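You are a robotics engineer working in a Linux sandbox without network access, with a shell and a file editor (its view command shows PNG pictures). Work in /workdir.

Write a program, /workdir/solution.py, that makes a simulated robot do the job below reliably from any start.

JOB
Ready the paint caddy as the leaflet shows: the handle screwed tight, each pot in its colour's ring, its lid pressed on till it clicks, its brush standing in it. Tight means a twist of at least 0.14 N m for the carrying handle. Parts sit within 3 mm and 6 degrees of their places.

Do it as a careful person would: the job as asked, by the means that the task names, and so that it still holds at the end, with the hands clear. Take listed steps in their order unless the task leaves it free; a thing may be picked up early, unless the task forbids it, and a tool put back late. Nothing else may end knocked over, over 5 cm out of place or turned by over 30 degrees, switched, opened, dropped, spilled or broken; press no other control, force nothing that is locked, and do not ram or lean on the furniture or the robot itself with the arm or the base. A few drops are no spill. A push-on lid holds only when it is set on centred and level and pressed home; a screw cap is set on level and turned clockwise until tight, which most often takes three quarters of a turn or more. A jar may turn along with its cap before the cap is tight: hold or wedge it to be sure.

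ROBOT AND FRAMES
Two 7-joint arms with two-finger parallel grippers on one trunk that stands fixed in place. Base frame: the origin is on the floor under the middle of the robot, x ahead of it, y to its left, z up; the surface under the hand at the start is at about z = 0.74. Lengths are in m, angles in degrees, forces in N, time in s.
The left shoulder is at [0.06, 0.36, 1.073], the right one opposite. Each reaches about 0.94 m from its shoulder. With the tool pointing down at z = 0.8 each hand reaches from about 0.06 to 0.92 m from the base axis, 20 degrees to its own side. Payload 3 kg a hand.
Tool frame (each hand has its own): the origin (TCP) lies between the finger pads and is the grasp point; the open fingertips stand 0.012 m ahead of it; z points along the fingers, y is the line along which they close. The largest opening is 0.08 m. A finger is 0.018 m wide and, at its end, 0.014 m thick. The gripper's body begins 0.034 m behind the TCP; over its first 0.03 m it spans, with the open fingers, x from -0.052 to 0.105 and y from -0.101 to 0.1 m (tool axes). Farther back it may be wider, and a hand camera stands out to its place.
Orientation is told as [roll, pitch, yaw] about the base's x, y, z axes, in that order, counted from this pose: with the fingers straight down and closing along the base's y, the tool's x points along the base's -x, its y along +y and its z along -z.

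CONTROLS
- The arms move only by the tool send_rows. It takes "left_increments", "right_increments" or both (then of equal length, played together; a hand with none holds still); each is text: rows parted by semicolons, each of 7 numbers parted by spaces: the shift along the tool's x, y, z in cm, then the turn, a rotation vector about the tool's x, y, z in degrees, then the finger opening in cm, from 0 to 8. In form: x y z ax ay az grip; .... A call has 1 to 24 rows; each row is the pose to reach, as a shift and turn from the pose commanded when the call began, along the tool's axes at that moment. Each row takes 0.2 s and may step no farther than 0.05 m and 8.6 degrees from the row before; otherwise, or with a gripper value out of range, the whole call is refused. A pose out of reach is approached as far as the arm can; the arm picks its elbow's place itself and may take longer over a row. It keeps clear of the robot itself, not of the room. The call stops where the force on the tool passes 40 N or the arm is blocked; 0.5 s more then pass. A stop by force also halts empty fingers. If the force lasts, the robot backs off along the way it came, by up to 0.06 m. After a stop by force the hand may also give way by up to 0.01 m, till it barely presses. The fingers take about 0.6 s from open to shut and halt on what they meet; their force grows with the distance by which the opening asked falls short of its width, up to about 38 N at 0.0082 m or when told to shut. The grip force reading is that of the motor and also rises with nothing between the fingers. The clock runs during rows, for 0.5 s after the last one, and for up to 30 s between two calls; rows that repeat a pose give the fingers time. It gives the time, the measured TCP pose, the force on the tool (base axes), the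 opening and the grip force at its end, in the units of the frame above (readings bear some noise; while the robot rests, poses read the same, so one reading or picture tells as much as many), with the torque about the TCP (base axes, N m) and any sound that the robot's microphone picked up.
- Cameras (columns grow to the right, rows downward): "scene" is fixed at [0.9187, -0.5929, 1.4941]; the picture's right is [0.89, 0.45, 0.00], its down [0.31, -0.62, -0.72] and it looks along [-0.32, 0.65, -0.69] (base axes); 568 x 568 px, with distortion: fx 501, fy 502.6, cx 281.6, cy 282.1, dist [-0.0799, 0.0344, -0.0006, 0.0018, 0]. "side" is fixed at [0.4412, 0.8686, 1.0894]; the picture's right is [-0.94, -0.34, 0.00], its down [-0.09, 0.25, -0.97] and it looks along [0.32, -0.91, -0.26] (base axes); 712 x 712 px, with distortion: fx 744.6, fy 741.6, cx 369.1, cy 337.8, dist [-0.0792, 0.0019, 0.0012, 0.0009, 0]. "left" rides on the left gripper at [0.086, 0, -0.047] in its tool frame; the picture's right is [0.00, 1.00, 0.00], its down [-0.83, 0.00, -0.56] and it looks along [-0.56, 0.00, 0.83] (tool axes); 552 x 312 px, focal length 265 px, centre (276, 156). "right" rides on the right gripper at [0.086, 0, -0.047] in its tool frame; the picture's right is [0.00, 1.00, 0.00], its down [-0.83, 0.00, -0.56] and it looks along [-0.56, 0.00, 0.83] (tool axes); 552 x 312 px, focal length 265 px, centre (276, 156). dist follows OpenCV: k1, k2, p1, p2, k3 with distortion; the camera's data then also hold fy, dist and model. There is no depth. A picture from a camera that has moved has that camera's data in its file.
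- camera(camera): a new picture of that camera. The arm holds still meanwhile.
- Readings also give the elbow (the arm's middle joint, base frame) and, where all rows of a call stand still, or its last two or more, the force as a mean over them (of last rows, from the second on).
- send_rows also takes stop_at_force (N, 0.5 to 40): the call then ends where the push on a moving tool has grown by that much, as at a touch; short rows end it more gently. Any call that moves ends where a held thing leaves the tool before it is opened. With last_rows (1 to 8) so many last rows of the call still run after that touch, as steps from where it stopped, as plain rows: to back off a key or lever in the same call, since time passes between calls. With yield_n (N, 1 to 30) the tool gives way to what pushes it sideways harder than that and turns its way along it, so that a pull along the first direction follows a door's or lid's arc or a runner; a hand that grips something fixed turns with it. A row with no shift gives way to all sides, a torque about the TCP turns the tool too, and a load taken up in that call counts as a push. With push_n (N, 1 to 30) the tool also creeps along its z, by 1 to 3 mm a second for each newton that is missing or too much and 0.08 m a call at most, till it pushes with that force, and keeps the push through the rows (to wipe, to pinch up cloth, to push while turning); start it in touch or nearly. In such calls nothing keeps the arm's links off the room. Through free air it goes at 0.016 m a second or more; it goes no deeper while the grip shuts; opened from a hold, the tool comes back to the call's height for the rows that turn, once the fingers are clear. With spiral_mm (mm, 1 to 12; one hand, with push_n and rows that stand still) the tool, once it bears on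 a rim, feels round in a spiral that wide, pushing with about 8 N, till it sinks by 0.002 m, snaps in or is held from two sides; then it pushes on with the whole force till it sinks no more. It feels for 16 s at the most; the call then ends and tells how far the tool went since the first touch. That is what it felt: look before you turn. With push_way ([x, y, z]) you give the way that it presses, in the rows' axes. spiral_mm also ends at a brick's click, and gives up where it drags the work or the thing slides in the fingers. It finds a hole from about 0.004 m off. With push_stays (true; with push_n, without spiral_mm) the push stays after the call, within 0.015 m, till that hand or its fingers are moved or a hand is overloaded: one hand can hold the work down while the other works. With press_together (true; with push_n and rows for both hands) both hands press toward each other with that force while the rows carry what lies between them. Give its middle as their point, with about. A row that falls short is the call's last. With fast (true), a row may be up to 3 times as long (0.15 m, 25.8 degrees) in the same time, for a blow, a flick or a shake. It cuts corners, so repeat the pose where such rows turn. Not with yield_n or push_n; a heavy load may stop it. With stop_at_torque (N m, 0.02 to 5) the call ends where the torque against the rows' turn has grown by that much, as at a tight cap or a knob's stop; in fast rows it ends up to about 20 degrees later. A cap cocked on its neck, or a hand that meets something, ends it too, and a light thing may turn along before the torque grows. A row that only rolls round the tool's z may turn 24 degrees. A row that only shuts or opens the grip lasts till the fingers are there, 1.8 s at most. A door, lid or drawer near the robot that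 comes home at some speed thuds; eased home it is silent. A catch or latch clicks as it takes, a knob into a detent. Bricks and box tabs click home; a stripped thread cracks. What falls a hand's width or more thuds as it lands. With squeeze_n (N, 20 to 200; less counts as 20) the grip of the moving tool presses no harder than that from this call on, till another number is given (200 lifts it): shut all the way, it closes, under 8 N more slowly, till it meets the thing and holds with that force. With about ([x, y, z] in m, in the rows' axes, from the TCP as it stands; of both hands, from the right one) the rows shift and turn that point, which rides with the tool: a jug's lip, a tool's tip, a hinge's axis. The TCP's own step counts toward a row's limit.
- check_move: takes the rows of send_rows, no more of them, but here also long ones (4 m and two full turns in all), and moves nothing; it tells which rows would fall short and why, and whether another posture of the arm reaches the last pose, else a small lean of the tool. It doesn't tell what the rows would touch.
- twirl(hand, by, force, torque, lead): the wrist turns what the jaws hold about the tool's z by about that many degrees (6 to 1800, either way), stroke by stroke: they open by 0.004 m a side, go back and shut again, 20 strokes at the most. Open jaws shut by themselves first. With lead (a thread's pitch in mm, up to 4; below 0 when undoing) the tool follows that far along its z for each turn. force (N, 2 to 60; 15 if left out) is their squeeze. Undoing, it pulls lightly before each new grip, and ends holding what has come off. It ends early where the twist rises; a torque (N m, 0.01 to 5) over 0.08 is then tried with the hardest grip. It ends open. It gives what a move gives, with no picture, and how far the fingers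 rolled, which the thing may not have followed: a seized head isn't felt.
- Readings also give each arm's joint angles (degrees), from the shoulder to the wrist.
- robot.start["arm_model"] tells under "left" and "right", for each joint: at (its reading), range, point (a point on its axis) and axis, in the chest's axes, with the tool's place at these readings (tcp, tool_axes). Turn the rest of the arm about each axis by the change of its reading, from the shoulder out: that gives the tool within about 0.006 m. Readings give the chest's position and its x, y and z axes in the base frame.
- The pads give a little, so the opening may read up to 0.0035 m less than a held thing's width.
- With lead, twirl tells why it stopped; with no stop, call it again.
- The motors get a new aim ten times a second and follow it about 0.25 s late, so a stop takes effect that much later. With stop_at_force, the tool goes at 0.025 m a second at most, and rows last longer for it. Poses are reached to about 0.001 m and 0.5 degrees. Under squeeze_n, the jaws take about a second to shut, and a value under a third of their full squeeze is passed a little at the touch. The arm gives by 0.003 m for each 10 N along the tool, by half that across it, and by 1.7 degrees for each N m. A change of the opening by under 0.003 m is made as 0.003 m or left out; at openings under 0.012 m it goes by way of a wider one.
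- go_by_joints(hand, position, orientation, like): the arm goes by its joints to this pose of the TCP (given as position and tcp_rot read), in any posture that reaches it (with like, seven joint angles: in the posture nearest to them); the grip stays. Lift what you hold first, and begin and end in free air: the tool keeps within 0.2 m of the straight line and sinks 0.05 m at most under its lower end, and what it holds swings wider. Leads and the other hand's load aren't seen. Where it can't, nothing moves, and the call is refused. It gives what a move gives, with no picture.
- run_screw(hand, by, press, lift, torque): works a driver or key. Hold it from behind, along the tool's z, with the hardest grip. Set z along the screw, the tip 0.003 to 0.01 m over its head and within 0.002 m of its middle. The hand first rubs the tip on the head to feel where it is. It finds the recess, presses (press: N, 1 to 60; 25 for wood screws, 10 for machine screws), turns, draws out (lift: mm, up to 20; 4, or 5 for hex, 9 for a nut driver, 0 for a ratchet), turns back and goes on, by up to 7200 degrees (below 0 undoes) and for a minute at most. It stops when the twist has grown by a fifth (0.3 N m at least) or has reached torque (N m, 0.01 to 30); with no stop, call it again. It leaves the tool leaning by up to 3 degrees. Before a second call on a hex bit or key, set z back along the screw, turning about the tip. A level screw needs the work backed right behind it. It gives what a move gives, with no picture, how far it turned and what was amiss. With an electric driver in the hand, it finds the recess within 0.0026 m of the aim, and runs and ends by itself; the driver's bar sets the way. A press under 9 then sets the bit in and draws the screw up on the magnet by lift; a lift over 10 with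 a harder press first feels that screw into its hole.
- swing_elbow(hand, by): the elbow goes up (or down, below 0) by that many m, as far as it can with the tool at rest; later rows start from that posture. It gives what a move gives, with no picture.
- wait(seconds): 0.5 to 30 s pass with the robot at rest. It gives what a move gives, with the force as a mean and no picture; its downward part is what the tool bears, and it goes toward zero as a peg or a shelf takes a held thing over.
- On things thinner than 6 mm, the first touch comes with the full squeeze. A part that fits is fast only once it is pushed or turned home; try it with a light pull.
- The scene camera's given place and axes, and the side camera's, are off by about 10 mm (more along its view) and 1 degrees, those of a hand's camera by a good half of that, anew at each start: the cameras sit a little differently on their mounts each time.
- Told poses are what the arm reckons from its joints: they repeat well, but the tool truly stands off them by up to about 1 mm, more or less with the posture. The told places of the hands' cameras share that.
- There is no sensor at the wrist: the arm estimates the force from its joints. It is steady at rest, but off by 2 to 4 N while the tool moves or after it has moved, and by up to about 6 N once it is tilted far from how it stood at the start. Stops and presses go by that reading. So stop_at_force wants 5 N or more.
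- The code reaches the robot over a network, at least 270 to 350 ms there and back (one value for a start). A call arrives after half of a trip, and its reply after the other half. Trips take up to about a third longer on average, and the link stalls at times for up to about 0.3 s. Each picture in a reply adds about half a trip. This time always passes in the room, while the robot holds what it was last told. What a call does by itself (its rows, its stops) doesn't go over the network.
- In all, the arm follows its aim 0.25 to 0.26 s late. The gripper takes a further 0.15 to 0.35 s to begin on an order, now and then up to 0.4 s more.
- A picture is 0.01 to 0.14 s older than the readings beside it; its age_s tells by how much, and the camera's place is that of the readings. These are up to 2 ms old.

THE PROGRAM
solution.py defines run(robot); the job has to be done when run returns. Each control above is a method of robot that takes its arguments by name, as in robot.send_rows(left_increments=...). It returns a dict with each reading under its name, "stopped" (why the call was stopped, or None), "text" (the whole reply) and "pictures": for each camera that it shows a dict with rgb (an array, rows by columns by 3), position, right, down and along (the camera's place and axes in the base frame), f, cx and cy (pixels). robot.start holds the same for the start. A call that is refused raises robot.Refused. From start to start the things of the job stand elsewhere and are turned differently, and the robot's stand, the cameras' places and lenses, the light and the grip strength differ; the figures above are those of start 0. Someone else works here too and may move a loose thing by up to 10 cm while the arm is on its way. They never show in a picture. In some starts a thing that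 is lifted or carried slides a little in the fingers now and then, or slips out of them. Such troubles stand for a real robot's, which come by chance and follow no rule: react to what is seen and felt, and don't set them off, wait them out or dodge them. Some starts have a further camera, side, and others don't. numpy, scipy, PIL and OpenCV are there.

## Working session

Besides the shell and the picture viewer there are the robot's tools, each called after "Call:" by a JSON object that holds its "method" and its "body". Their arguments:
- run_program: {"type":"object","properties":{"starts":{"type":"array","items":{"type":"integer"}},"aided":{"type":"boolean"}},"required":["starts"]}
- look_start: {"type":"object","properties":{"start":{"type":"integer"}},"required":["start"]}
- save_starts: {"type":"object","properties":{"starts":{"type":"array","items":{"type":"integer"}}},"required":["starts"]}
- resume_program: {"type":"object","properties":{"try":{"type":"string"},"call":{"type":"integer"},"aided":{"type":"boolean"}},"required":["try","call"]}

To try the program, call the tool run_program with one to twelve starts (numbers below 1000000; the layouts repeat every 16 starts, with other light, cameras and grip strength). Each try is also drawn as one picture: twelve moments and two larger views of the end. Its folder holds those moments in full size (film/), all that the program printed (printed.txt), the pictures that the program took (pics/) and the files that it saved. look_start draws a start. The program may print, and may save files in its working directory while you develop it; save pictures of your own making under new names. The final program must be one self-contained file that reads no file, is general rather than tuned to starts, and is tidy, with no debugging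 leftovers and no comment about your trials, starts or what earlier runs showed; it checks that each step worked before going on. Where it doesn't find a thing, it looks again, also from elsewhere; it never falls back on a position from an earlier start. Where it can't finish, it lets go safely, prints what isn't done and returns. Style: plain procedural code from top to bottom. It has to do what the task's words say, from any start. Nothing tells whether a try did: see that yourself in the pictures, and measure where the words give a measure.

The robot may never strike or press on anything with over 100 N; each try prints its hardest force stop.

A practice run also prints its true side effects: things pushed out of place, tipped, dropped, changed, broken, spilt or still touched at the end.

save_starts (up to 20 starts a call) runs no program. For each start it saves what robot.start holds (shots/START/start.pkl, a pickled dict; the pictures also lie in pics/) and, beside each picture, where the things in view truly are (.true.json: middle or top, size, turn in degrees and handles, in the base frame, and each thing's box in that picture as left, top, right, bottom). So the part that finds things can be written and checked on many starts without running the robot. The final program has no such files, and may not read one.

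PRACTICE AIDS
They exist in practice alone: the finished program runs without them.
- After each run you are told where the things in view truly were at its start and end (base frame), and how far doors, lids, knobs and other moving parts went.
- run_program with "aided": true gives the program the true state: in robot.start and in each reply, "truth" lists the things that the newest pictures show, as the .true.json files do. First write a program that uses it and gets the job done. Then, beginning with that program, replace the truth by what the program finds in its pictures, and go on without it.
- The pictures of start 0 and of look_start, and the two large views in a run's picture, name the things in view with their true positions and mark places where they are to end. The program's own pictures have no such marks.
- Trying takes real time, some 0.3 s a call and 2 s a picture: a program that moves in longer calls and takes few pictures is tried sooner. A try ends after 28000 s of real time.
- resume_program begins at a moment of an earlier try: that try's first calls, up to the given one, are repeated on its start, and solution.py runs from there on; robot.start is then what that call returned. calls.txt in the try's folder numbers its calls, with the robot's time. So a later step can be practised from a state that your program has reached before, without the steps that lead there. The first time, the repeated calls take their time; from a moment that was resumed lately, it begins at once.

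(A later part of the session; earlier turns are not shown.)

```bash
cd /workdir; ls; ls dev runs; wc -l src/*; cat src/00_head.py src/10_vision.py
```

```text
__pycache__
dev
pics
runs
shots
solution.py
src
start0
dev:
base.py
build.sh
clean.py
col.py
col2.py
dbg14.py
e1.py
e2.py
e3.py
e4.py
e5.py
e6.py
ed.py
edge.py
geo1.py
handv.py
harness.py
k.txt
kin0.py
list.py
m1.npy
m1r.npy
mock.py
mont.py
old_edge.txt
rep.py
scenes0.png
scenes1.png
settle.py
settle2.py
settle3.py
shape.py
shape2.py
shape3.py
shape4.py
shape5.py
sides.png
src_v1
t1.py
t2.py
t3.py
t4.py
t5.py
v.png
x1.npy

runs:
002_start1
003_start1
004_start1
005_start1
006_start1
007_start10
008_start1
009_start1
012_start1
013_start0
013_start11
013_start14
013_start8
014_start14
014_start8
   59 src/00_head.py
  195 src/10_vision.py
  112 src/20_find.py
  244 src/30_arm.py
  152 src/40_look.py
  447 src/50_steps.py
 1209 total
"""Readies the paint caddy: handle screwed on, pots in their rings, lids pressed on, brushes standing in them.

The hand cameras find every part by fitting its known outline to the picture. Each move is chosen among many
hand poses for reach and clearance, and each step is checked by grip width, touch, sound and a further look.
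A pose is [x, y, z, roll, lean, yaw] in m and degrees; its yaw counts on past a half turn, as the wrist does.
"""
from itertools import product

import cv2
import numpy as np
from scipy.spatial.transform import Rotation

UP = np.array([0.0, 0.0, 1.0])
RISE = np.array([0.0, 0.0, 1.0, 0.0, 0.0, 0.0])
DOWN = np.diag([-1.0, 1.0, -1.0])
COLOURS = ("red", "yellow", "blue")
PARTS = [("handle", "brown"), *product(("pot", "lid", "brush"), COLOURS)]
SIDE = {"left": 1, "right": -1}
TABLE = 0.74

# The coloured outline of each kind of thing: convex pieces, each a list of circles (height over its foot, radius).
SHAPES = {"ring": [[(0, 0.0314)]],
          "pot": [[(0, 0.0226), (0.0014, 0.024), (0.0535, 0.024), (0.0545, 0.0231)]],
          "lid": [[(0, 0.02735), (0.0203, 0.02735), (0.0224, 0.0256)]],
          "brush": [[(0.0415, 0.00645), (0.1275, 0.0065), (0.1315, 0.0053), (0.1335, 0.0035), (0.1345, 0.002)]],
          "handle": [[(0, 0.0127), (0.017, 0.0127), (0.019, 0.0087)], [(0.019, 0.0087), (0.121, 0.0087)],
                     [(0.121, 0.0087), (0.1255, 0.0149), (0.13, 0.0169), (0.14, 0.0169), (0.1495, 0.0127)]]}
HEIGHT = {"ring": 0, "handle": 0.151, "pot": 0.055, "lid": 0.022, "brush": 0.135}
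RADIUS = {"handle": 0.017, "pot": 0.024, "lid": 0.0275, "brush": 0.0065}
GRIP = {"handle": 0.135, "pot": 0.044, "lid": 0.02, "brush": 0.12}      # where it is held, over its foot
HOVER = {"handle": 0.025, "pot": 0.03, "lid": 0.025, "brush": 0.075}    # how far over its place it is lined up
SEAT = {"handle": 0, "pot": -0.018, "lid": 0.0295, "brush": -0.014}     # its foot at last, over the block's top
DRIVE = {"handle": 0.005, "lid": 0.001}                                 # how far it is screwed or pressed down
STANDS_ON = {"lid": "pot", "brush": "lid"}
TRAY_FLOOR = 0.004
BLOCK_TOP = 0.03
RING_CIRCLE = 0.062
RING_HOLE = 0.025

# Where the left hand looks over the table from (x, y, yaw): first, and then if something is missing.
STATIONS = [[(0.58, 0.42, 0), (0.58, 0.17, 0), (0.58, -0.06, 0)],
            [(0.6, -0.1, -50), (0.33, -0.05, 0), (0.33, 0.35, 0), (0.66, 0.55, 40), (0.72, 0.35, -110)]]

# The hand in the tool's frame: its camera, and boxes (x, x, y, y, z, z) round its body.
CAMERA = np.array([0.086, 0.0, -0.047])
CAMERA_AXES = Rotation.from_euler("ZX", [90, -33.8], degrees=True).as_matrix()
BODY = [(-0.022, 0.022, -0.102, 0.102, -0.07, -0.034), (-0.028, 0.028, -0.104, 0.104, -0.125, -0.07),
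        (-0.052, -0.03, -0.016, 0.016, -0.083, -0.044), (0.078, 0.112, -0.015, 0.015, -0.082, -0.056),
        (0.078, 0.1, -0.015, 0.015, -0.06, -0.049), (0.03, 0.085, -0.007, 0.007, -0.1, -0.068),
        (-0.044, 0.044, -0.092, 0.092, -0.16, -0.108), (-0.05, 0.05, -0.05, 0.05, -0.27, -0.16)]

# How far a thing may be from where it is thought to be: shifts in m, turns in degrees.
STANDING = np.array([0.02, 0.02, 0.003, 0.3, 0.3, 20])
LOOSE = np.array([0.02, 0.02, 0.01, 15, 15, 15])
NUDGED = np.array([0.004, 0.004, 0.0003, 0.05, 0.05, 3])
IN_PLACE = np.array([0.002, 0.002, 0.002, 1, 1, 1])
SLID = np.array([0.001, 0.0005, 0.005, 0.5, 3, 0.5])    # across the fingers' pads, between them, along its own axis


# ---------------------------------------------------------------- pictures

def ramp(value, low, high):
    return np.clip((value - low) / (high - low), 0, 1).astype(np.float32)


def colour_maps(rgb):
    """How much each pixel looks like each colour, with the wooden table as the reference."""
    r, g, b = np.moveaxis(np.log(cv2.GaussianBlur(rgb, (0, 0), 0.6) + 8), 2, 0)
    warm, gold = r - g, g - b
    wood = (warm > 0.05) & (warm < 0.4) & (gold > 0.15) & (gold < 0.6)
    if wood.sum() < 100:
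        wood[:] = True
    warm, gold = warm - np.median(warm[wood]), gold - np.median(gold[wood])
    dark, red = np.percentile(g[wood], 60) - g, warm - 0.65 * gold
    return {"red": ramp(red, 0.14, 0.3) * ramp(gold, 0.2, 0.05) * ramp(warm, 0, 0.1),
            "yellow": ramp(gold - 1.55 * warm, 0.15, 0.4) * ramp(gold, -0.1, 0),
            "blue": ramp(-gold - 0.5 * warm, 0.42, 0.62) * ramp(warm, -0.1, -0.2),
            "brown": ramp(red, 0.03, 0.09) * ramp(red, 0.35, 0.25) * ramp(dark, 0.25, 0.6) * ramp(warm, -0.05, 0.03),
            "white": ramp(gold, -0.1, -0.2) * ramp(abs(red), 0.2, 0.1) * ramp(dark, 0.1, -0.05)}


def make_view(picture, mount=np.zeros(6)):
    """A picture with its colour maps and its camera, corrected by the camera's error on its mount."""
    rgb = picture["rgb"].astype(np.float32)
    view = dict(colour_maps(rgb), light=255 * (rgb / 255) ** 2.2, free=np.ones(rgb.shape[:2], np.uint8),
                eye=np.array(picture["position"], float),
                axes=np.array([picture["right"], picture["down"], picture["along"]], float).T,
                focal=np.array([picture["f"], picture.get("fy", picture["f"])]),
                centre=np.array([picture["cx"], picture["cy"]]) - 0.5,
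                bend=np.array(picture.get("dist", [0, 0])[:2], float))
    shift_camera(view, mount)
    return view


def shift_camera(view, step):
    view["eye"] = view["eye"] + view["axes"] @ step[:3]
    view["axes"] = view["axes"] @ Rotation.from_rotvec(step[3:]).as_matrix()


def project(view, points):
    local = (points - view["eye"]) @ view["axes"]
    flat = np.clip(local[..., :2] / np.maximum(local[..., 2:], 0.005), -8, 8)
    square = np.minimum((flat ** 2).sum(-1, keepdims=True), 1)
    return flat * (1 + view["bend"][0] * square + view["bend"][1] * square ** 2) * view["focal"] + view["centre"]


def at_height(view, pixel, height):
    """The point at that height which a pixel shows."""
    flat = (pixel - view["centre"]) / view["focal"]
    ray = view["axes"] @ np.append(flat / (1 + view["bend"][0] * flat @ flat), 1)
    return view["eye"] + ray * (height - view["eye"][2]) / min(ray[2], -0.01)


def sample(image, pixels):
    pixels = pixels.astype(np.float32)
    return cv2.remap(image, pixels[..., 0], pixels[..., 1], cv2.INTER_LINEAR)


def paint(view, image, points, value):
    """Fills the convex outline of these points."""
    cv2.fillConvexPoly(image, cv2.convexHull(np.int32(project(view, points) * 8)), value, shift=3)


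# ---------------------------------------------------------------- finding things

def new_thing(kind, colour, foot, axis=UP):
    return {"kind": kind, "colour": colour, "foot": np.array(foot, float), "axis": np.array(axis, float)}


def name_of(thing):
    return thing["kind"], thing["colour"]


def along(thing, height):
    return thing["foot"] + height * thing["axis"]


def tilt_of(thing):
    return np.degrees(np.arccos(np.clip(thing["axis"][2], -1, 1)))


def circles(thing, profile, count=36):
    """Points on the circles (height, radius) round a thing's axis."""
    side = np.cross(thing["axis"], np.eye(3)[np.argmin(abs(thing["axis"]))])
    side /= np.linalg.norm(side)
    angle = np.arange(count)[:, None] * 2 * np.pi / count
    rim = np.cos(angle) * side + np.sin(angle) * np.cross(thing["axis"], side)
    return np.vstack([along(thing, height) + radius * rim for height, radius in profile])


def silhouette(view, things):
    image = np.zeros_like(view["free"])
    for thing in sorted(things, key=lambda t: t["kind"] != "ring"):
        for profile in SHAPES[thing["kind"]]:
            paint(view, image, circles(thing, profile), 1)
        if thing["kind"] == "ring":
            paint(view, image, circles(thing, [(0, RING_HOLE)]), 0)
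    return image


def usable(view, thing, others):
    """The pixels where neither the fingers nor other things can be mistaken for this thing's edge."""
    distance = np.linalg.norm(along(thing, HEIGHT[thing["kind"]] / 2) - view["eye"])
    covers = [other for other in others if name_of(other) != name_of(thing) and (
        other["colour"] == thing["colour"] and (other["kind"] != "ring" or thing["kind"] != "ring")
        or other["kind"] != "ring"
        and np.linalg.norm(along(other, HEIGHT[other["kind"]] / 2) - view["eye"]) < distance + 0.01)]
    free = view["free"] * (1 - silhouette(view, covers))
    return cv2.erode(free, np.ones((7, 7), np.uint8), borderValue=0)


def outline(view, thing, free):
    """Points of a thing's outline that should show in a view, their pixels, and the outward normals there."""
    pieces = [circles(thing, profile, 60) for profile in SHAPES[thing["kind"]]]
    hulls = [cv2.convexHull(np.float32(project(view, piece)), returnPoints=False)[:, 0] for piece in pieces]
    found = []
    for index, (piece, hull) in enumerate(zip(pieces, hulls)):
        corners = piece[np.append(hull, hull[0])]
        length = np.append(0, np.cumsum(np.linalg.norm(np.diff(project(view, corners), axis=0), axis=1)))
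        stops = np.linspace(0, length[-1], int(np.clip(length[-1] / 3, 16, 150)), endpoint=False)
        points = np.stack([np.interp(stops, length, corners[:, k]) for k in range(3)], 1)
        pixels = project(view, points)
        normals = (np.roll(pixels, -1, 0) - np.roll(pixels, 1, 0))[:, ::-1] * [1, -1]
        normals /= np.linalg.norm(normals, axis=1, keepdims=True) + 1e-9
        keep = (sample(free, pixels[None])[0] > 0) & (points[:, 2] > thing.get("sunk", 0))
        for other in range(len(pieces)):
            if other != index:
                border = np.float32(project(view, pieces[other][hulls[other]]))
                keep &= [cv2.pointPolygonTest(border, (u, v), True) < -0.5 for u, v in (pixels + 2 * normals).tolist()]
        found.append(np.hstack([points, pixels, normals])[keep])
    return np.split(np.vstack(found), [3, 5], axis=1)


def edge_offsets(view, colour, pixels, normals, reach):
    """How far along each normal the colour really ends, in pixels; NaN where it doesn't within reach."""
    steps = np.arange(-reach - 3, reach + 3.1, 0.5)
    inside = sample(view[colour], pixels[:, None] + normals[:, None] * steps[:, None])
    drop = cv2.filter2D(inside, -1, np.float32([[0, 1, 1, 1, 1, 0, 0, 0, -1, -1, -1, -1, 0]]) / 4)[:, 6:-6]
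    best = np.argmax(drop * (1 - 0.4 * abs(steps[6:-6]) / reach), axis=1)
    offsets = steps[6:-6][best]
    near = np.arange(-2, 2.1, 0.25)
    for width in (1.5, 1.0):
        light = sample(view["light"], pixels[:, None] + normals[:, None] * (offsets[:, None] + near)[..., None])
        sharpness = ((light[:, 4:] - light[:, :-4]) ** 2).sum(2) ** 2 * np.exp(-(near[2:-2] / width) ** 2 / 2) + 1e-6
        offsets = offsets + sharpness @ near[2:-2] / sharpness.sum(1)
    return np.where(drop[np.arange(len(best)), best] > 0.35, offsets, np.nan)


def fit(views, group, others, spread, reaches=(12, 6, 3, 2), pivot=None, frame=np.eye(3), mount=None, sheen=0.0):
    """Moves a rigid group of things till their outlines lie on the edges in the views.

    spread tells how far it may plausibly shift (m) and turn (degrees) about the pivot, in the frame's axes.
    sheen tells by how much (m) a gleam along a thing's flanks may make it look thinner.
    Handles and brushes only ride along in a group, as their edges or places are less sure.
    With mount, the error of the camera on its mount is found as well and added to it.
    Returns the share of the outline that lies on an edge and the number of outline points in view."""
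    if pivot is None:
        pivot = np.mean([along(thing, HEIGHT[thing["kind"]] / 2) for thing in group], axis=0)
    camera = np.array([0.008, 0.008, 0.008, 0.02, 0.02, 0.02]) * (1e-5 if mount is None else 1)
    scale = np.concatenate([spread[:3], np.radians(spread[3:]), camera, [sheen]])
    shown = [thing for thing in group if len(group) == 1 or thing["kind"] not in ("handle", "brush")]
    pairs = [(view, thing, usable(view, thing, others)) for view in views for thing in shown]
    total = np.zeros(13)
    for reach in reaches:
        slopes, offsets = [np.zeros((0, 13))], [np.zeros(0)]
        for view, thing, free in pairs:
            points, pixels, normals = outline(view, thing, free)
            if len(points):
                local = (points - view["eye"]) @ view["axes"]
                pull = normals * view["focal"] / local[:, 2:]
                pull = np.c_[pull, -(pull * local[:, :2]).sum(1) / local[:, 2]]
                push = pull @ view["axes"].T
                rims = [height for profile in SHAPES[thing["kind"]] for height, _ in profile]
                flank = abs(((points - thing["foot"]) @ thing["axis"])[:, None] - rims).min(1) > 0.001
                slopes.append(np.c_[push @ frame, np.cross(points - pivot, push) @ frame, -pull, np.cross(pull, local),
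                                    flank * view["focal"][0] / local[:, 2]] * scale)
                offsets.append(edge_offsets(view, thing["colour"], pixels, normals, reach))
        offsets = np.concatenate(offsets)
        count, hit = len(offsets), np.isfinite(offsets)
        slopes, offsets, step = np.vstack(slopes)[hit], offsets[hit], np.zeros(13)
        for width in np.geomspace(reach, max(reach / 6, 0.5), 8):
            weighted = slopes.T / (1 + ((offsets - slopes @ step) / width) ** 2) ** 2
            step = np.linalg.solve(weighted @ slopes + np.eye(13), weighted @ offsets - total)
        share = (abs(offsets - slopes @ step) < 1.2).sum() / max(count, 1)
        total, step = total + np.append(step[:12], 0), step * scale
        shift, turn = frame @ step[:3], Rotation.from_rotvec(frame @ step[3:6])
        for thing in group:
            thing["foot"], thing["axis"] = pivot + shift + turn.apply(thing["foot"] - pivot), turn.apply(thing["axis"])
        pivot = pivot + shift
        if mount is not None:
            mount += step[6:12]
            for view in views:
                shift_camera(view, step[6:12])
    return share, count
```

```bash
cd /workdir; cat src/20_find.py src/30_arm.py
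```

```text
def blobs(view, colour):
    """The middles of the larger patches of a colour."""
    mask = np.uint8(view[colour] > 0.5) * view["free"]
    _, _, stats, middles = cv2.connectedComponentsWithStats(mask)
    order = 1 + np.argsort(-stats[1:, cv2.CC_STAT_AREA])[:8]
    return [middles[index] for index in order if stats[index, cv2.CC_STAT_AREA] > 40]


def overlap(views, frees, thing):
    """How well a thing's silhouette and the patches of its colour cover each other, from 0 to 1."""
    common, either = 0.0, 1e-6
    for view, free in zip(views, frees):
        shape = silhouette(view, [thing])
        left, top, width, height = cv2.boundingRect(shape)
        window = np.s_[max(top - 8, 0):top + height + 8, max(left - 8, 0):left + width + 8]
        shape, colour = shape[window] * free[window], view[thing["colour"]][window] * free[window]
        common, either = common + (shape * colour).sum(), either + np.maximum(shape, colour).sum()
    return common / either * min(1, either / 150)


def behind_leaflet(world, thing):
    x, y, z = along(thing, HEIGHT[thing["kind"]] / 2) - [*world["leaflet"], world["table"]]
    return x > 0.57 * z - 0.005 and abs(y) < 0.4


def find_part(world, views, kind, colour, others, expected):
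    """Looks for a part where it is expected or standing up, then for one lying or raised. Gives None if nothing fits."""
    frees = [view["free"] * (1 - silhouette(view, others)) for view in views]
    patches = [(view, pixel) for view, free in zip(views, frees) for pixel in blobs(dict(view, free=free), colour)]
    middle = (SHAPES[kind][0][0][0] + HEIGHT[kind]) / 2
    turn = 2 * np.pi if kind in ("brush", "handle") else np.pi
    lying = [np.array([np.cos(angle), np.sin(angle), 0]) for angle in np.linspace(0, turn, 16, endpoint=False)]
    standing = [(middle + 0.004, UP)]
    fallen = ([(middle + raised, UP) for raised in (0.004, 0.015, 0.03, 0.06)]
              + [(RADIUS[kind] + raised, axis) for raised in (0.002, 0.03) for axis in lying])
    best, found = 0.3, None
    for rests, spread in ((standing, STANDING), (fallen, LOOSE)):
        guesses = [new_thing(kind, colour, at_height(view, pixel, world["table"] + height) - middle * axis, axis)
                   for (view, pixel), (height, axis) in product(patches, rests)]
        guesses = [guess for guess in guesses if not behind_leaflet(world, guess)]
        guesses.sort(key=lambda guess: -overlap(views, frees, guess))
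        for guess in guesses[:5] + [dict(thing) for thing in expected]:
            share, _ = fit(views, [guess], others, spread, (12, 8, 4, 2))
            score = share * overlap(views, frees, guess)
            if score > best and not behind_leaflet(world, guess):
                best, found = score, guess
        if best > 0.6:
            break
    return found


def block_frame(rings):
    """The stud's place and the block's turn, from its rings."""
    stud = np.mean([ring["foot"] for ring in rings], axis=0)
    way = rings[COLOURS.index("yellow")]["foot"] - stud
    return stud, Rotation.from_euler("z", np.arctan2(-way[0], way[1]))


def block_guesses(view, riders, table):
    """Rings and riders moved to wherever three patches are spaced like the rings."""
    guesses = []
    for height in (0, 0.02, 0.045) if len(riders) > 4 else (0,):
        places = [[at_height(view, pixel, table + BLOCK_TOP + height) for pixel in blobs(view, c)] for c in COLOURS]
        for trio in map(np.array, product(*places)):
            sides = np.linalg.norm(trio - np.roll(trio, 1, 0), axis=1)
            if max(abs(sides - RING_CIRCLE * 3 ** 0.5)) > 0.016:
                continue
            stud = np.append(trio.mean(0)[:2], table + BLOCK_TOP)
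            spokes = (trio - stud) @ [1, 1j, 0]
            thirds = np.exp(2j * np.pi / 3 * np.arange(3) * np.sign(np.angle(spokes[1] / spokes[0])))
            spokes = RING_CIRCLE * thirds * np.exp(1j * np.angle((spokes / thirds).sum()))
            group = [new_thing("ring", c, stud + [s.real, s.imag, 0]) for c, s in zip(COLOURS, spokes)]
            for rider in riders[3:]:
                old_stud, old_turn = block_frame(riders[:3])
                turn = block_frame(group[:3])[1] * old_turn.inv()
                group.append(dict(rider, foot=stud + turn.apply(rider["foot"] - old_stud)))
            guesses.append(group)
    return guesses


def find_block(world, views, riders):
    """The rings and the riders (what sits on the block) where they are now, or None."""
    spread = STANDING * [1, 1, 0.05 if "left" in world["calibrated"] else 3, 0.05, 0.05, 1]
    best, found = 0.5, None
    for view in views:
        for group in block_guesses(view, riders, world["table"]) + [[dict(rider) for rider in riders]] * bool(riders):
            share, count = fit([view], group, group, spread, (12, 8, 4, 2))
            if share * min(1, count / 100) > best:
                best, found = share * min(1, count / 100), group
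    return found


def leaflet_points(x, y, depths, table):
    """Points on the leaflet's sloping face, whose lower edge has its middle at x, y."""
    return np.array([(x + 0.57 * depth, y + across, table + depth)
                     for depth in depths for across in np.linspace(-0.21, 0.21, 29)])


def find_leaflet(views, table):
    """The middle of the leaflet's lower edge, where white paper begins behind bare table, or None."""
    places = np.array(list(product(np.arange(0.6, 1.0, 0.005), np.arange(-0.4, 0.7, 0.02), [0])))
    paper = leaflet_points(0, 0, (0.005, 0.015, 0.03), table)
    before = leaflet_points(-0.012, 0, (0,), table)
    contrast = 0
    for points, sign in ((paper, 1), (before, -1)):
        pixels = [project(view, places[:, None] + points) for view in views]
        seen = sum(sample(view["free"], p).sum(1) for view, p in zip(views, pixels))
        white = sum(sample(view["white"] * view["free"], p).sum(1) for view, p in zip(views, pixels))
        contrast = contrast + sign * white / (seen + 5)
    return places[np.argmax(contrast), :2] if contrast.max() > 0.3 else None


# ---------------------------------------------------------------- reach and clearance

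def attitude(poses):
    return Rotation.from_euler("xyz", poses[..., 3:], degrees=True).as_matrix() @ DOWN


def bearing(world, hand, positions):
    """The direction from the shoulder to a place, in degrees."""
    way = positions[..., :2] - world["arms"][hand]["point"][0][:2]
    return np.degrees(np.arctan2(way[..., 1], way[..., 0]))


def forward(arm, angles):
    """The tool's place and axes, and each joint's axis and place, for rows of joint angles."""
    turn, shift, axes, points = np.tile(np.eye(3), (len(angles), 1, 1)), np.zeros((len(angles), 3)), [], []
    for axis, point, change in zip(np.array(arm["axis"]), np.array(arm["point"]), np.radians(angles - arm["at"]).T):
        axes.append(turn @ axis)
        points.append(turn @ point + shift)
        turn = turn @ Rotation.from_rotvec(change[:, None] * axis).as_matrix()
        shift = points[-1] - turn @ point
    return turn @ arm["tcp"] + shift, turn @ np.transpose(arm["tool_axes"]), np.stack(axes, 1), np.stack(points, 1)


def reach(world, hand, poses):
    """For each pose: how many degrees the joints stay from their limits (below 0 if it is out of reach),
    and two points on the forearm."""
    arm, turn, wanted = world["arms"][hand], bearing(world, hand, poses), attitude(poses)
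    angles = np.tile([0, 30.0, 0, 95, 0, 55, 0], (len(poses), 1))
    angles[:, 0], angles[:, 6] = -SIDE[hand] * turn, SIDE[hand] * (poses[:, 5] - turn)
    low, high = np.array(arm["range"]).T + [[8, 8, 8, 30, 8, 8, 8], [-8] * 7]
    for _ in range(20):
        angles = np.clip(angles, low, high)
        place, axes, joint_axes, joints = forward(arm, angles)
        error = np.c_[poses[:, :3] - world["chest"] - place,
                      0.3 * Rotation.from_matrix(wanted @ axes.transpose(0, 2, 1)).as_rotvec()]
        slopes = np.concatenate([np.cross(joint_axes, place[:, None] - joints), 0.3 * joint_axes], 2)
        step = np.linalg.solve(slopes.transpose(0, 2, 1) @ slopes + 1e-3 * np.eye(6), error[..., None])
        step = np.degrees(slopes @ step)[..., 0]
        angles = angles + step / np.maximum(1, abs(step).max(1, keepdims=True) / 20)
    slack = np.where(np.linalg.norm(error, axis=1) < 0.003, np.minimum(angles - low, high - angles).min(1), -1)
    return slack, world["chest"] + np.stack([joints[:, 5], 0.7 * joints[:, 5] + 0.3 * joints[:, 3]], 1)


def slab(middle, turn, length, width):
    """Points on a level rectangle."""
    steps = [np.linspace(-size / 2, size / 2, int(size / 0.013) + 2) for size in (length, width)]
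    return middle + turn.apply(list(product(*steps, [0])))


def obstacles(world, without=None):
    """Points on everything that stands on the table."""
    clouds = [np.zeros((0, 3)), *world["fixtures"].values()]
    for thing in world["things"].values():
        kind = thing["kind"]
        if kind != "ring" and thing is not without:
            heights = np.linspace(0, HEIGHT[kind], int(HEIGHT[kind] / 0.014) + 2)
            radii = np.where((kind == "handle") & (heights > 0.03) & (heights < 0.12), 0.009, RADIUS[kind])
            clouds.append(circles(thing, zip(heights, radii), 6 if kind == "brush" else 12))
    if rings_of(world):
        stud, turn = block_frame(rings_of(world))
        clouds += [slab(stud + turn.apply([0, 0.0155, 0]), turn, 0.19, 0.175), [stud + 0.014 * UP]]
    return np.vstack(clouds)


def fingers(opening):
    return [(-half, half, *sorted([side * opening / 2, side * (opening / 2 + thick)]), back, front)
            for side in (1, -1) for half, thick, back, front in ((0.009, 0.014, -0.012, 0.012), (0.011, 0.027, -0.034, -0.012))]


def clearance(world, poses, opening, cloud, load=None):
    """For each pose, how far the hand and what it holds stay from the table and the obstacles, up to 0.03 m."""
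    boxes = np.float32(fingers(opening) + BODY)
    middles, halves = (boxes[:, ::2] + boxes[:, 1::2]) / 2, (boxes[:, 1::2] - boxes[:, ::2]) / 2
    turns = attitude(poses)
    gaps = np.minimum(0.03, (poses[:, 2:3] + turns[:, 2] @ middles.T - abs(turns[:, 2]) @ halves.T).min(1) - world["table"])
    for index, (pose, turn) in enumerate(zip(poses, turns)):
        local = np.float32((cloud - pose[:3]) @ turn)
        near = local[(abs(local - [0.03, 0, -0.13]) < [0.11, 0.135, 0.17]).all(1)]
        outside = abs(near[:, None] - middles) - halves
        gap = np.sqrt((np.maximum(outside, 0) ** 2).sum(2)) + np.minimum(outside.max(2), 0)
        gaps[index] = gap.min(initial=gaps[index])
        if load is not None:
            foot, axis = load["in_hand"]
            height = (local - foot) @ axis
            radial = np.linalg.norm(local - foot - height[:, None] * axis, axis=1) - RADIUS[load["kind"]]
            gap = np.maximum(radial, np.maximum(-height, height - HEIGHT[load["kind"]]))
            gaps[index] = gap.min(initial=gaps[index])
    return gaps


def merit(world, hand, poses, opening, cloud, rise):
    """How good each pose is for coming straight down from rise above it; below 0 where it won't do."""
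    (slack, forearm), (high_slack, _) = reach(world, hand, poses), reach(world, hand, poses + rise * RISE)
    slack, gaps = np.minimum(slack, high_slack), np.full(len(poses), 0.015)
    gaps[slack < 0] = -1
    for height in np.linspace(0, rise, int(rise / 0.03) + 2):
        good = gaps > 0
        if good.any():
            gaps[good] = np.minimum(gaps[good], clearance(world, poses[good] + height * RISE, opening, cloud))
    for index in np.flatnonzero(gaps > 0):
        gaps[index] = np.linalg.norm(cloud[:, None] - forearm[index], axis=2).min(initial=gaps[index] + 0.075) - 0.075
    return np.where(gaps > 0.002, np.sqrt(abs(gaps) / 0.015) + 0.3 * np.minimum(slack, 25) / 25, -1)


def yaws(hand):
    return SIDE[hand] * np.arange(-280, 141, 10.0)


# ---------------------------------------------------------------- moving

def pose_of(world, hand):
    reading = world["reading"]
    pose = np.array([*reading[hand + "_position"], *reading[hand + "_tcp_rot"]], float)
    wound = bearing(world, hand, pose) + SIDE[hand] * reading[hand + "_joint angles"][6]
    pose[5] += 360 * round((wound - pose[5]) / 360)
    return pose


def through(corners, step, turn):
    """Poses along straight lines through the corners, at most step (m) and turn (degrees) apart."""
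    poses = []
    for start, end in zip(corners, corners[1:]):
        change = end - start
        count = max(np.linalg.norm(change[:3]) / step, (np.linalg.norm(change[4:]) + abs(change[3])) / turn, 1)
        poses.extend(np.linspace(start, end, int(np.ceil(count)) + 1)[1:])
    return np.array(poses)


def rows(start, poses, opening, unwound=False):
    """Poses as the text of rows. Unwound, the rotation vectors count on past a half turn."""
    turn = attitude(start)
    shifts = (poses[:, :3] - start[:3]) @ turn
    turns = Rotation.from_matrix(turn.T @ attitude(poses)).as_rotvec(degrees=True)
    for index in range(1, len(turns) * unwound):
        if np.linalg.norm(turns[index] - turns[index - 1]) > 200:
            turns[index] *= 1 - 360 / max(np.linalg.norm(turns[index]), 1e-6)
    table = np.c_[100 * shifts, turns, np.full(len(poses), min(100 * opening, 8))]
    return "; ".join(" ".join(f"{value:.3f}" for value in row) for row in table)


def send(world, hand, poses, **options):
    """Runs the hand through the poses. Tells whether a stop that was asked for ended the move."""
    start = pose_of(world, hand)
    for first in range(0, len(poses), 24):
        part = poses[first:first + 24]
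        reply = world["robot"].send_rows(**{hand + "_increments": rows(start, part, world["opening"][hand])}, **options)
        world["reading"], start, load, stop = reply, part[-1], world["load"], reply["stopped"] or ""
        world["clicks"] += "snap" in reply["text"] or "click" in reply["text"]
        if load is not None:
            carry_along(load, pose_of(world, hand)[:3], attitude(pose_of(world, hand)))
            if "left the tool" in stop or reply[hand + "_opening"] < RADIUS[load["kind"]]:
                world["load"] = None
                raise RuntimeError("it slipped out of the fingers")
        if "asked" in stop:
            return True
        if stop:
            raise RuntimeError(stop)
    return False


def carry_along(load, position, turn):
    load["foot"], load["axis"] = position + turn @ load["in_hand"][0], turn @ load["in_hand"][1]


def move(world, hand, goal, step=0.02, **options):
    return send(world, hand, through([pose_of(world, hand), goal], step, 6), **options)


def lift(world, hand, height, step=0.02, **options):
    return move(world, hand, pose_of(world, hand) + height * RISE, step, **options)


def set_fingers(world, hand, opening, **options):
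    world["opening"][hand] = opening
    lift(world, hand, 0, **options)


def ways_out(world, hand, end, level):
    """Ways from a pose into the open, straight up and then on at a slant, and their costs. Ending under level costs more."""
    angles = np.radians(bearing(world, hand, end) + np.array([180, 120, -120, 60, -60]))
    shifts = [(0, 0)] + [(size * np.cos(angle), size * np.sin(angle)) for size in (0.07, 0.15) for angle in angles]
    ways = np.array([[end, end + first * RISE, end + [*shift, first + second, 0, 0, 0]]
                     for first, second, shift in product((0, 0.02, 0.05, 0.09, 0.14), (0, 0.05, 0.12), shifts)])
    lengths = np.linalg.norm(np.diff(ways[..., :3], axis=1), axis=2) @ [1, 1.3]
    beyond = (reach(world, hand, ways[:, 1:].reshape(-1, 6))[0] < 0).reshape(-1, 2).sum(1)
    return ways, lengths + 5 * np.maximum(level - ways[:, 2, 2], 0) + 0.3 * beyond


def find_route(world, hand, start, goal, room):
    """The corners of a short route that keeps that much room, or None. An empty hand goes high, a loaded one low."""
    load, ends = world["load"], np.array([start, goal])
    cloud, opening = obstacles(world, load), max(world["reading"][hand + "_opening"], world["opening"][hand])
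    end_gaps, level = clearance(world, ends, opening, cloud, load), 0 if load else world["table"] + 0.22
    (outs, out_costs), (ins, in_costs) = ways_out(world, hand, start, level), ways_out(world, hand, goal, level)
    costs = out_costs[:, None] + in_costs + 0.5 * np.linalg.norm(outs[:, None, 2, :3] - ins[:, 2, :3], axis=2)
    refusals = 0
    for _ in range(300):
        first, last = np.unravel_index(np.argmin(costs), costs.shape)
        if costs[first, last] == np.inf or refusals == 5:
            break
        corners = np.vstack([outs[first], ins[last][::-1]])
        for leg, ruled_out in ((corners[:3], np.s_[first]), (corners[3:], np.s_[:, last]), (corners[2:4], np.s_[first, last])):
            poses = through(leg, 0.012, 5)
            away = np.linalg.norm((poses[:, None] - ends)[..., [0, 1, 5]] * [1, 1, 0.002], axis=2)
            needed = np.minimum(room, (end_gaps + 0.15 * away).min(1)) - 0.002
            if (clearance(world, poses, opening, cloud, load) < needed).any():
                costs[ruled_out] = np.inf
                break
        else:
            trial = {hand + "_increments": rows(start, through(corners, 0.25, 40), opening, unwound=True)}
            if "would fall short" not in world["robot"].check_move(**trial)["text"]:
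                return corners
            costs[first, last] = np.inf
            costs += 0.1 * (np.linalg.norm(outs[:, None, 2] - corners[2], axis=2) < 0.06)
            costs += 0.1 * (np.linalg.norm(ins[:, 2] - corners[3], axis=1) < 0.06)
            refusals += 1
        costs[first] += 0.015
        costs[:, last] += 0.015
    return None


def travel(world, hand, goal):
    """Takes the hand to a pose on a free route."""
    for room in (0.018, 0.01, 0.005):
        corners = find_route(world, hand, pose_of(world, hand), goal, room)
        if corners is not None:
            send(world, hand, through(corners, 0.03 if world["load"] else 0.045, 8))
            if np.linalg.norm(pose_of(world, hand)[:3] - goal[:3]) > 0.015:
                raise RuntimeError("the arm fell short of its aim")
            return
    raise RuntimeError("there is no free route for the hand")


def park(world, hand):
    travel(world, hand, np.array([0.42, SIDE[hand] * 0.68, world["table"] + 0.3, 0, 0, SIDE[hand] * 20]))


def take_turn(world, hand):
    """Makes room for this hand: the other one steps aside."""
    if world["holder"] != hand:
        park(world, world["holder"])
        world["holder"] = hand
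```

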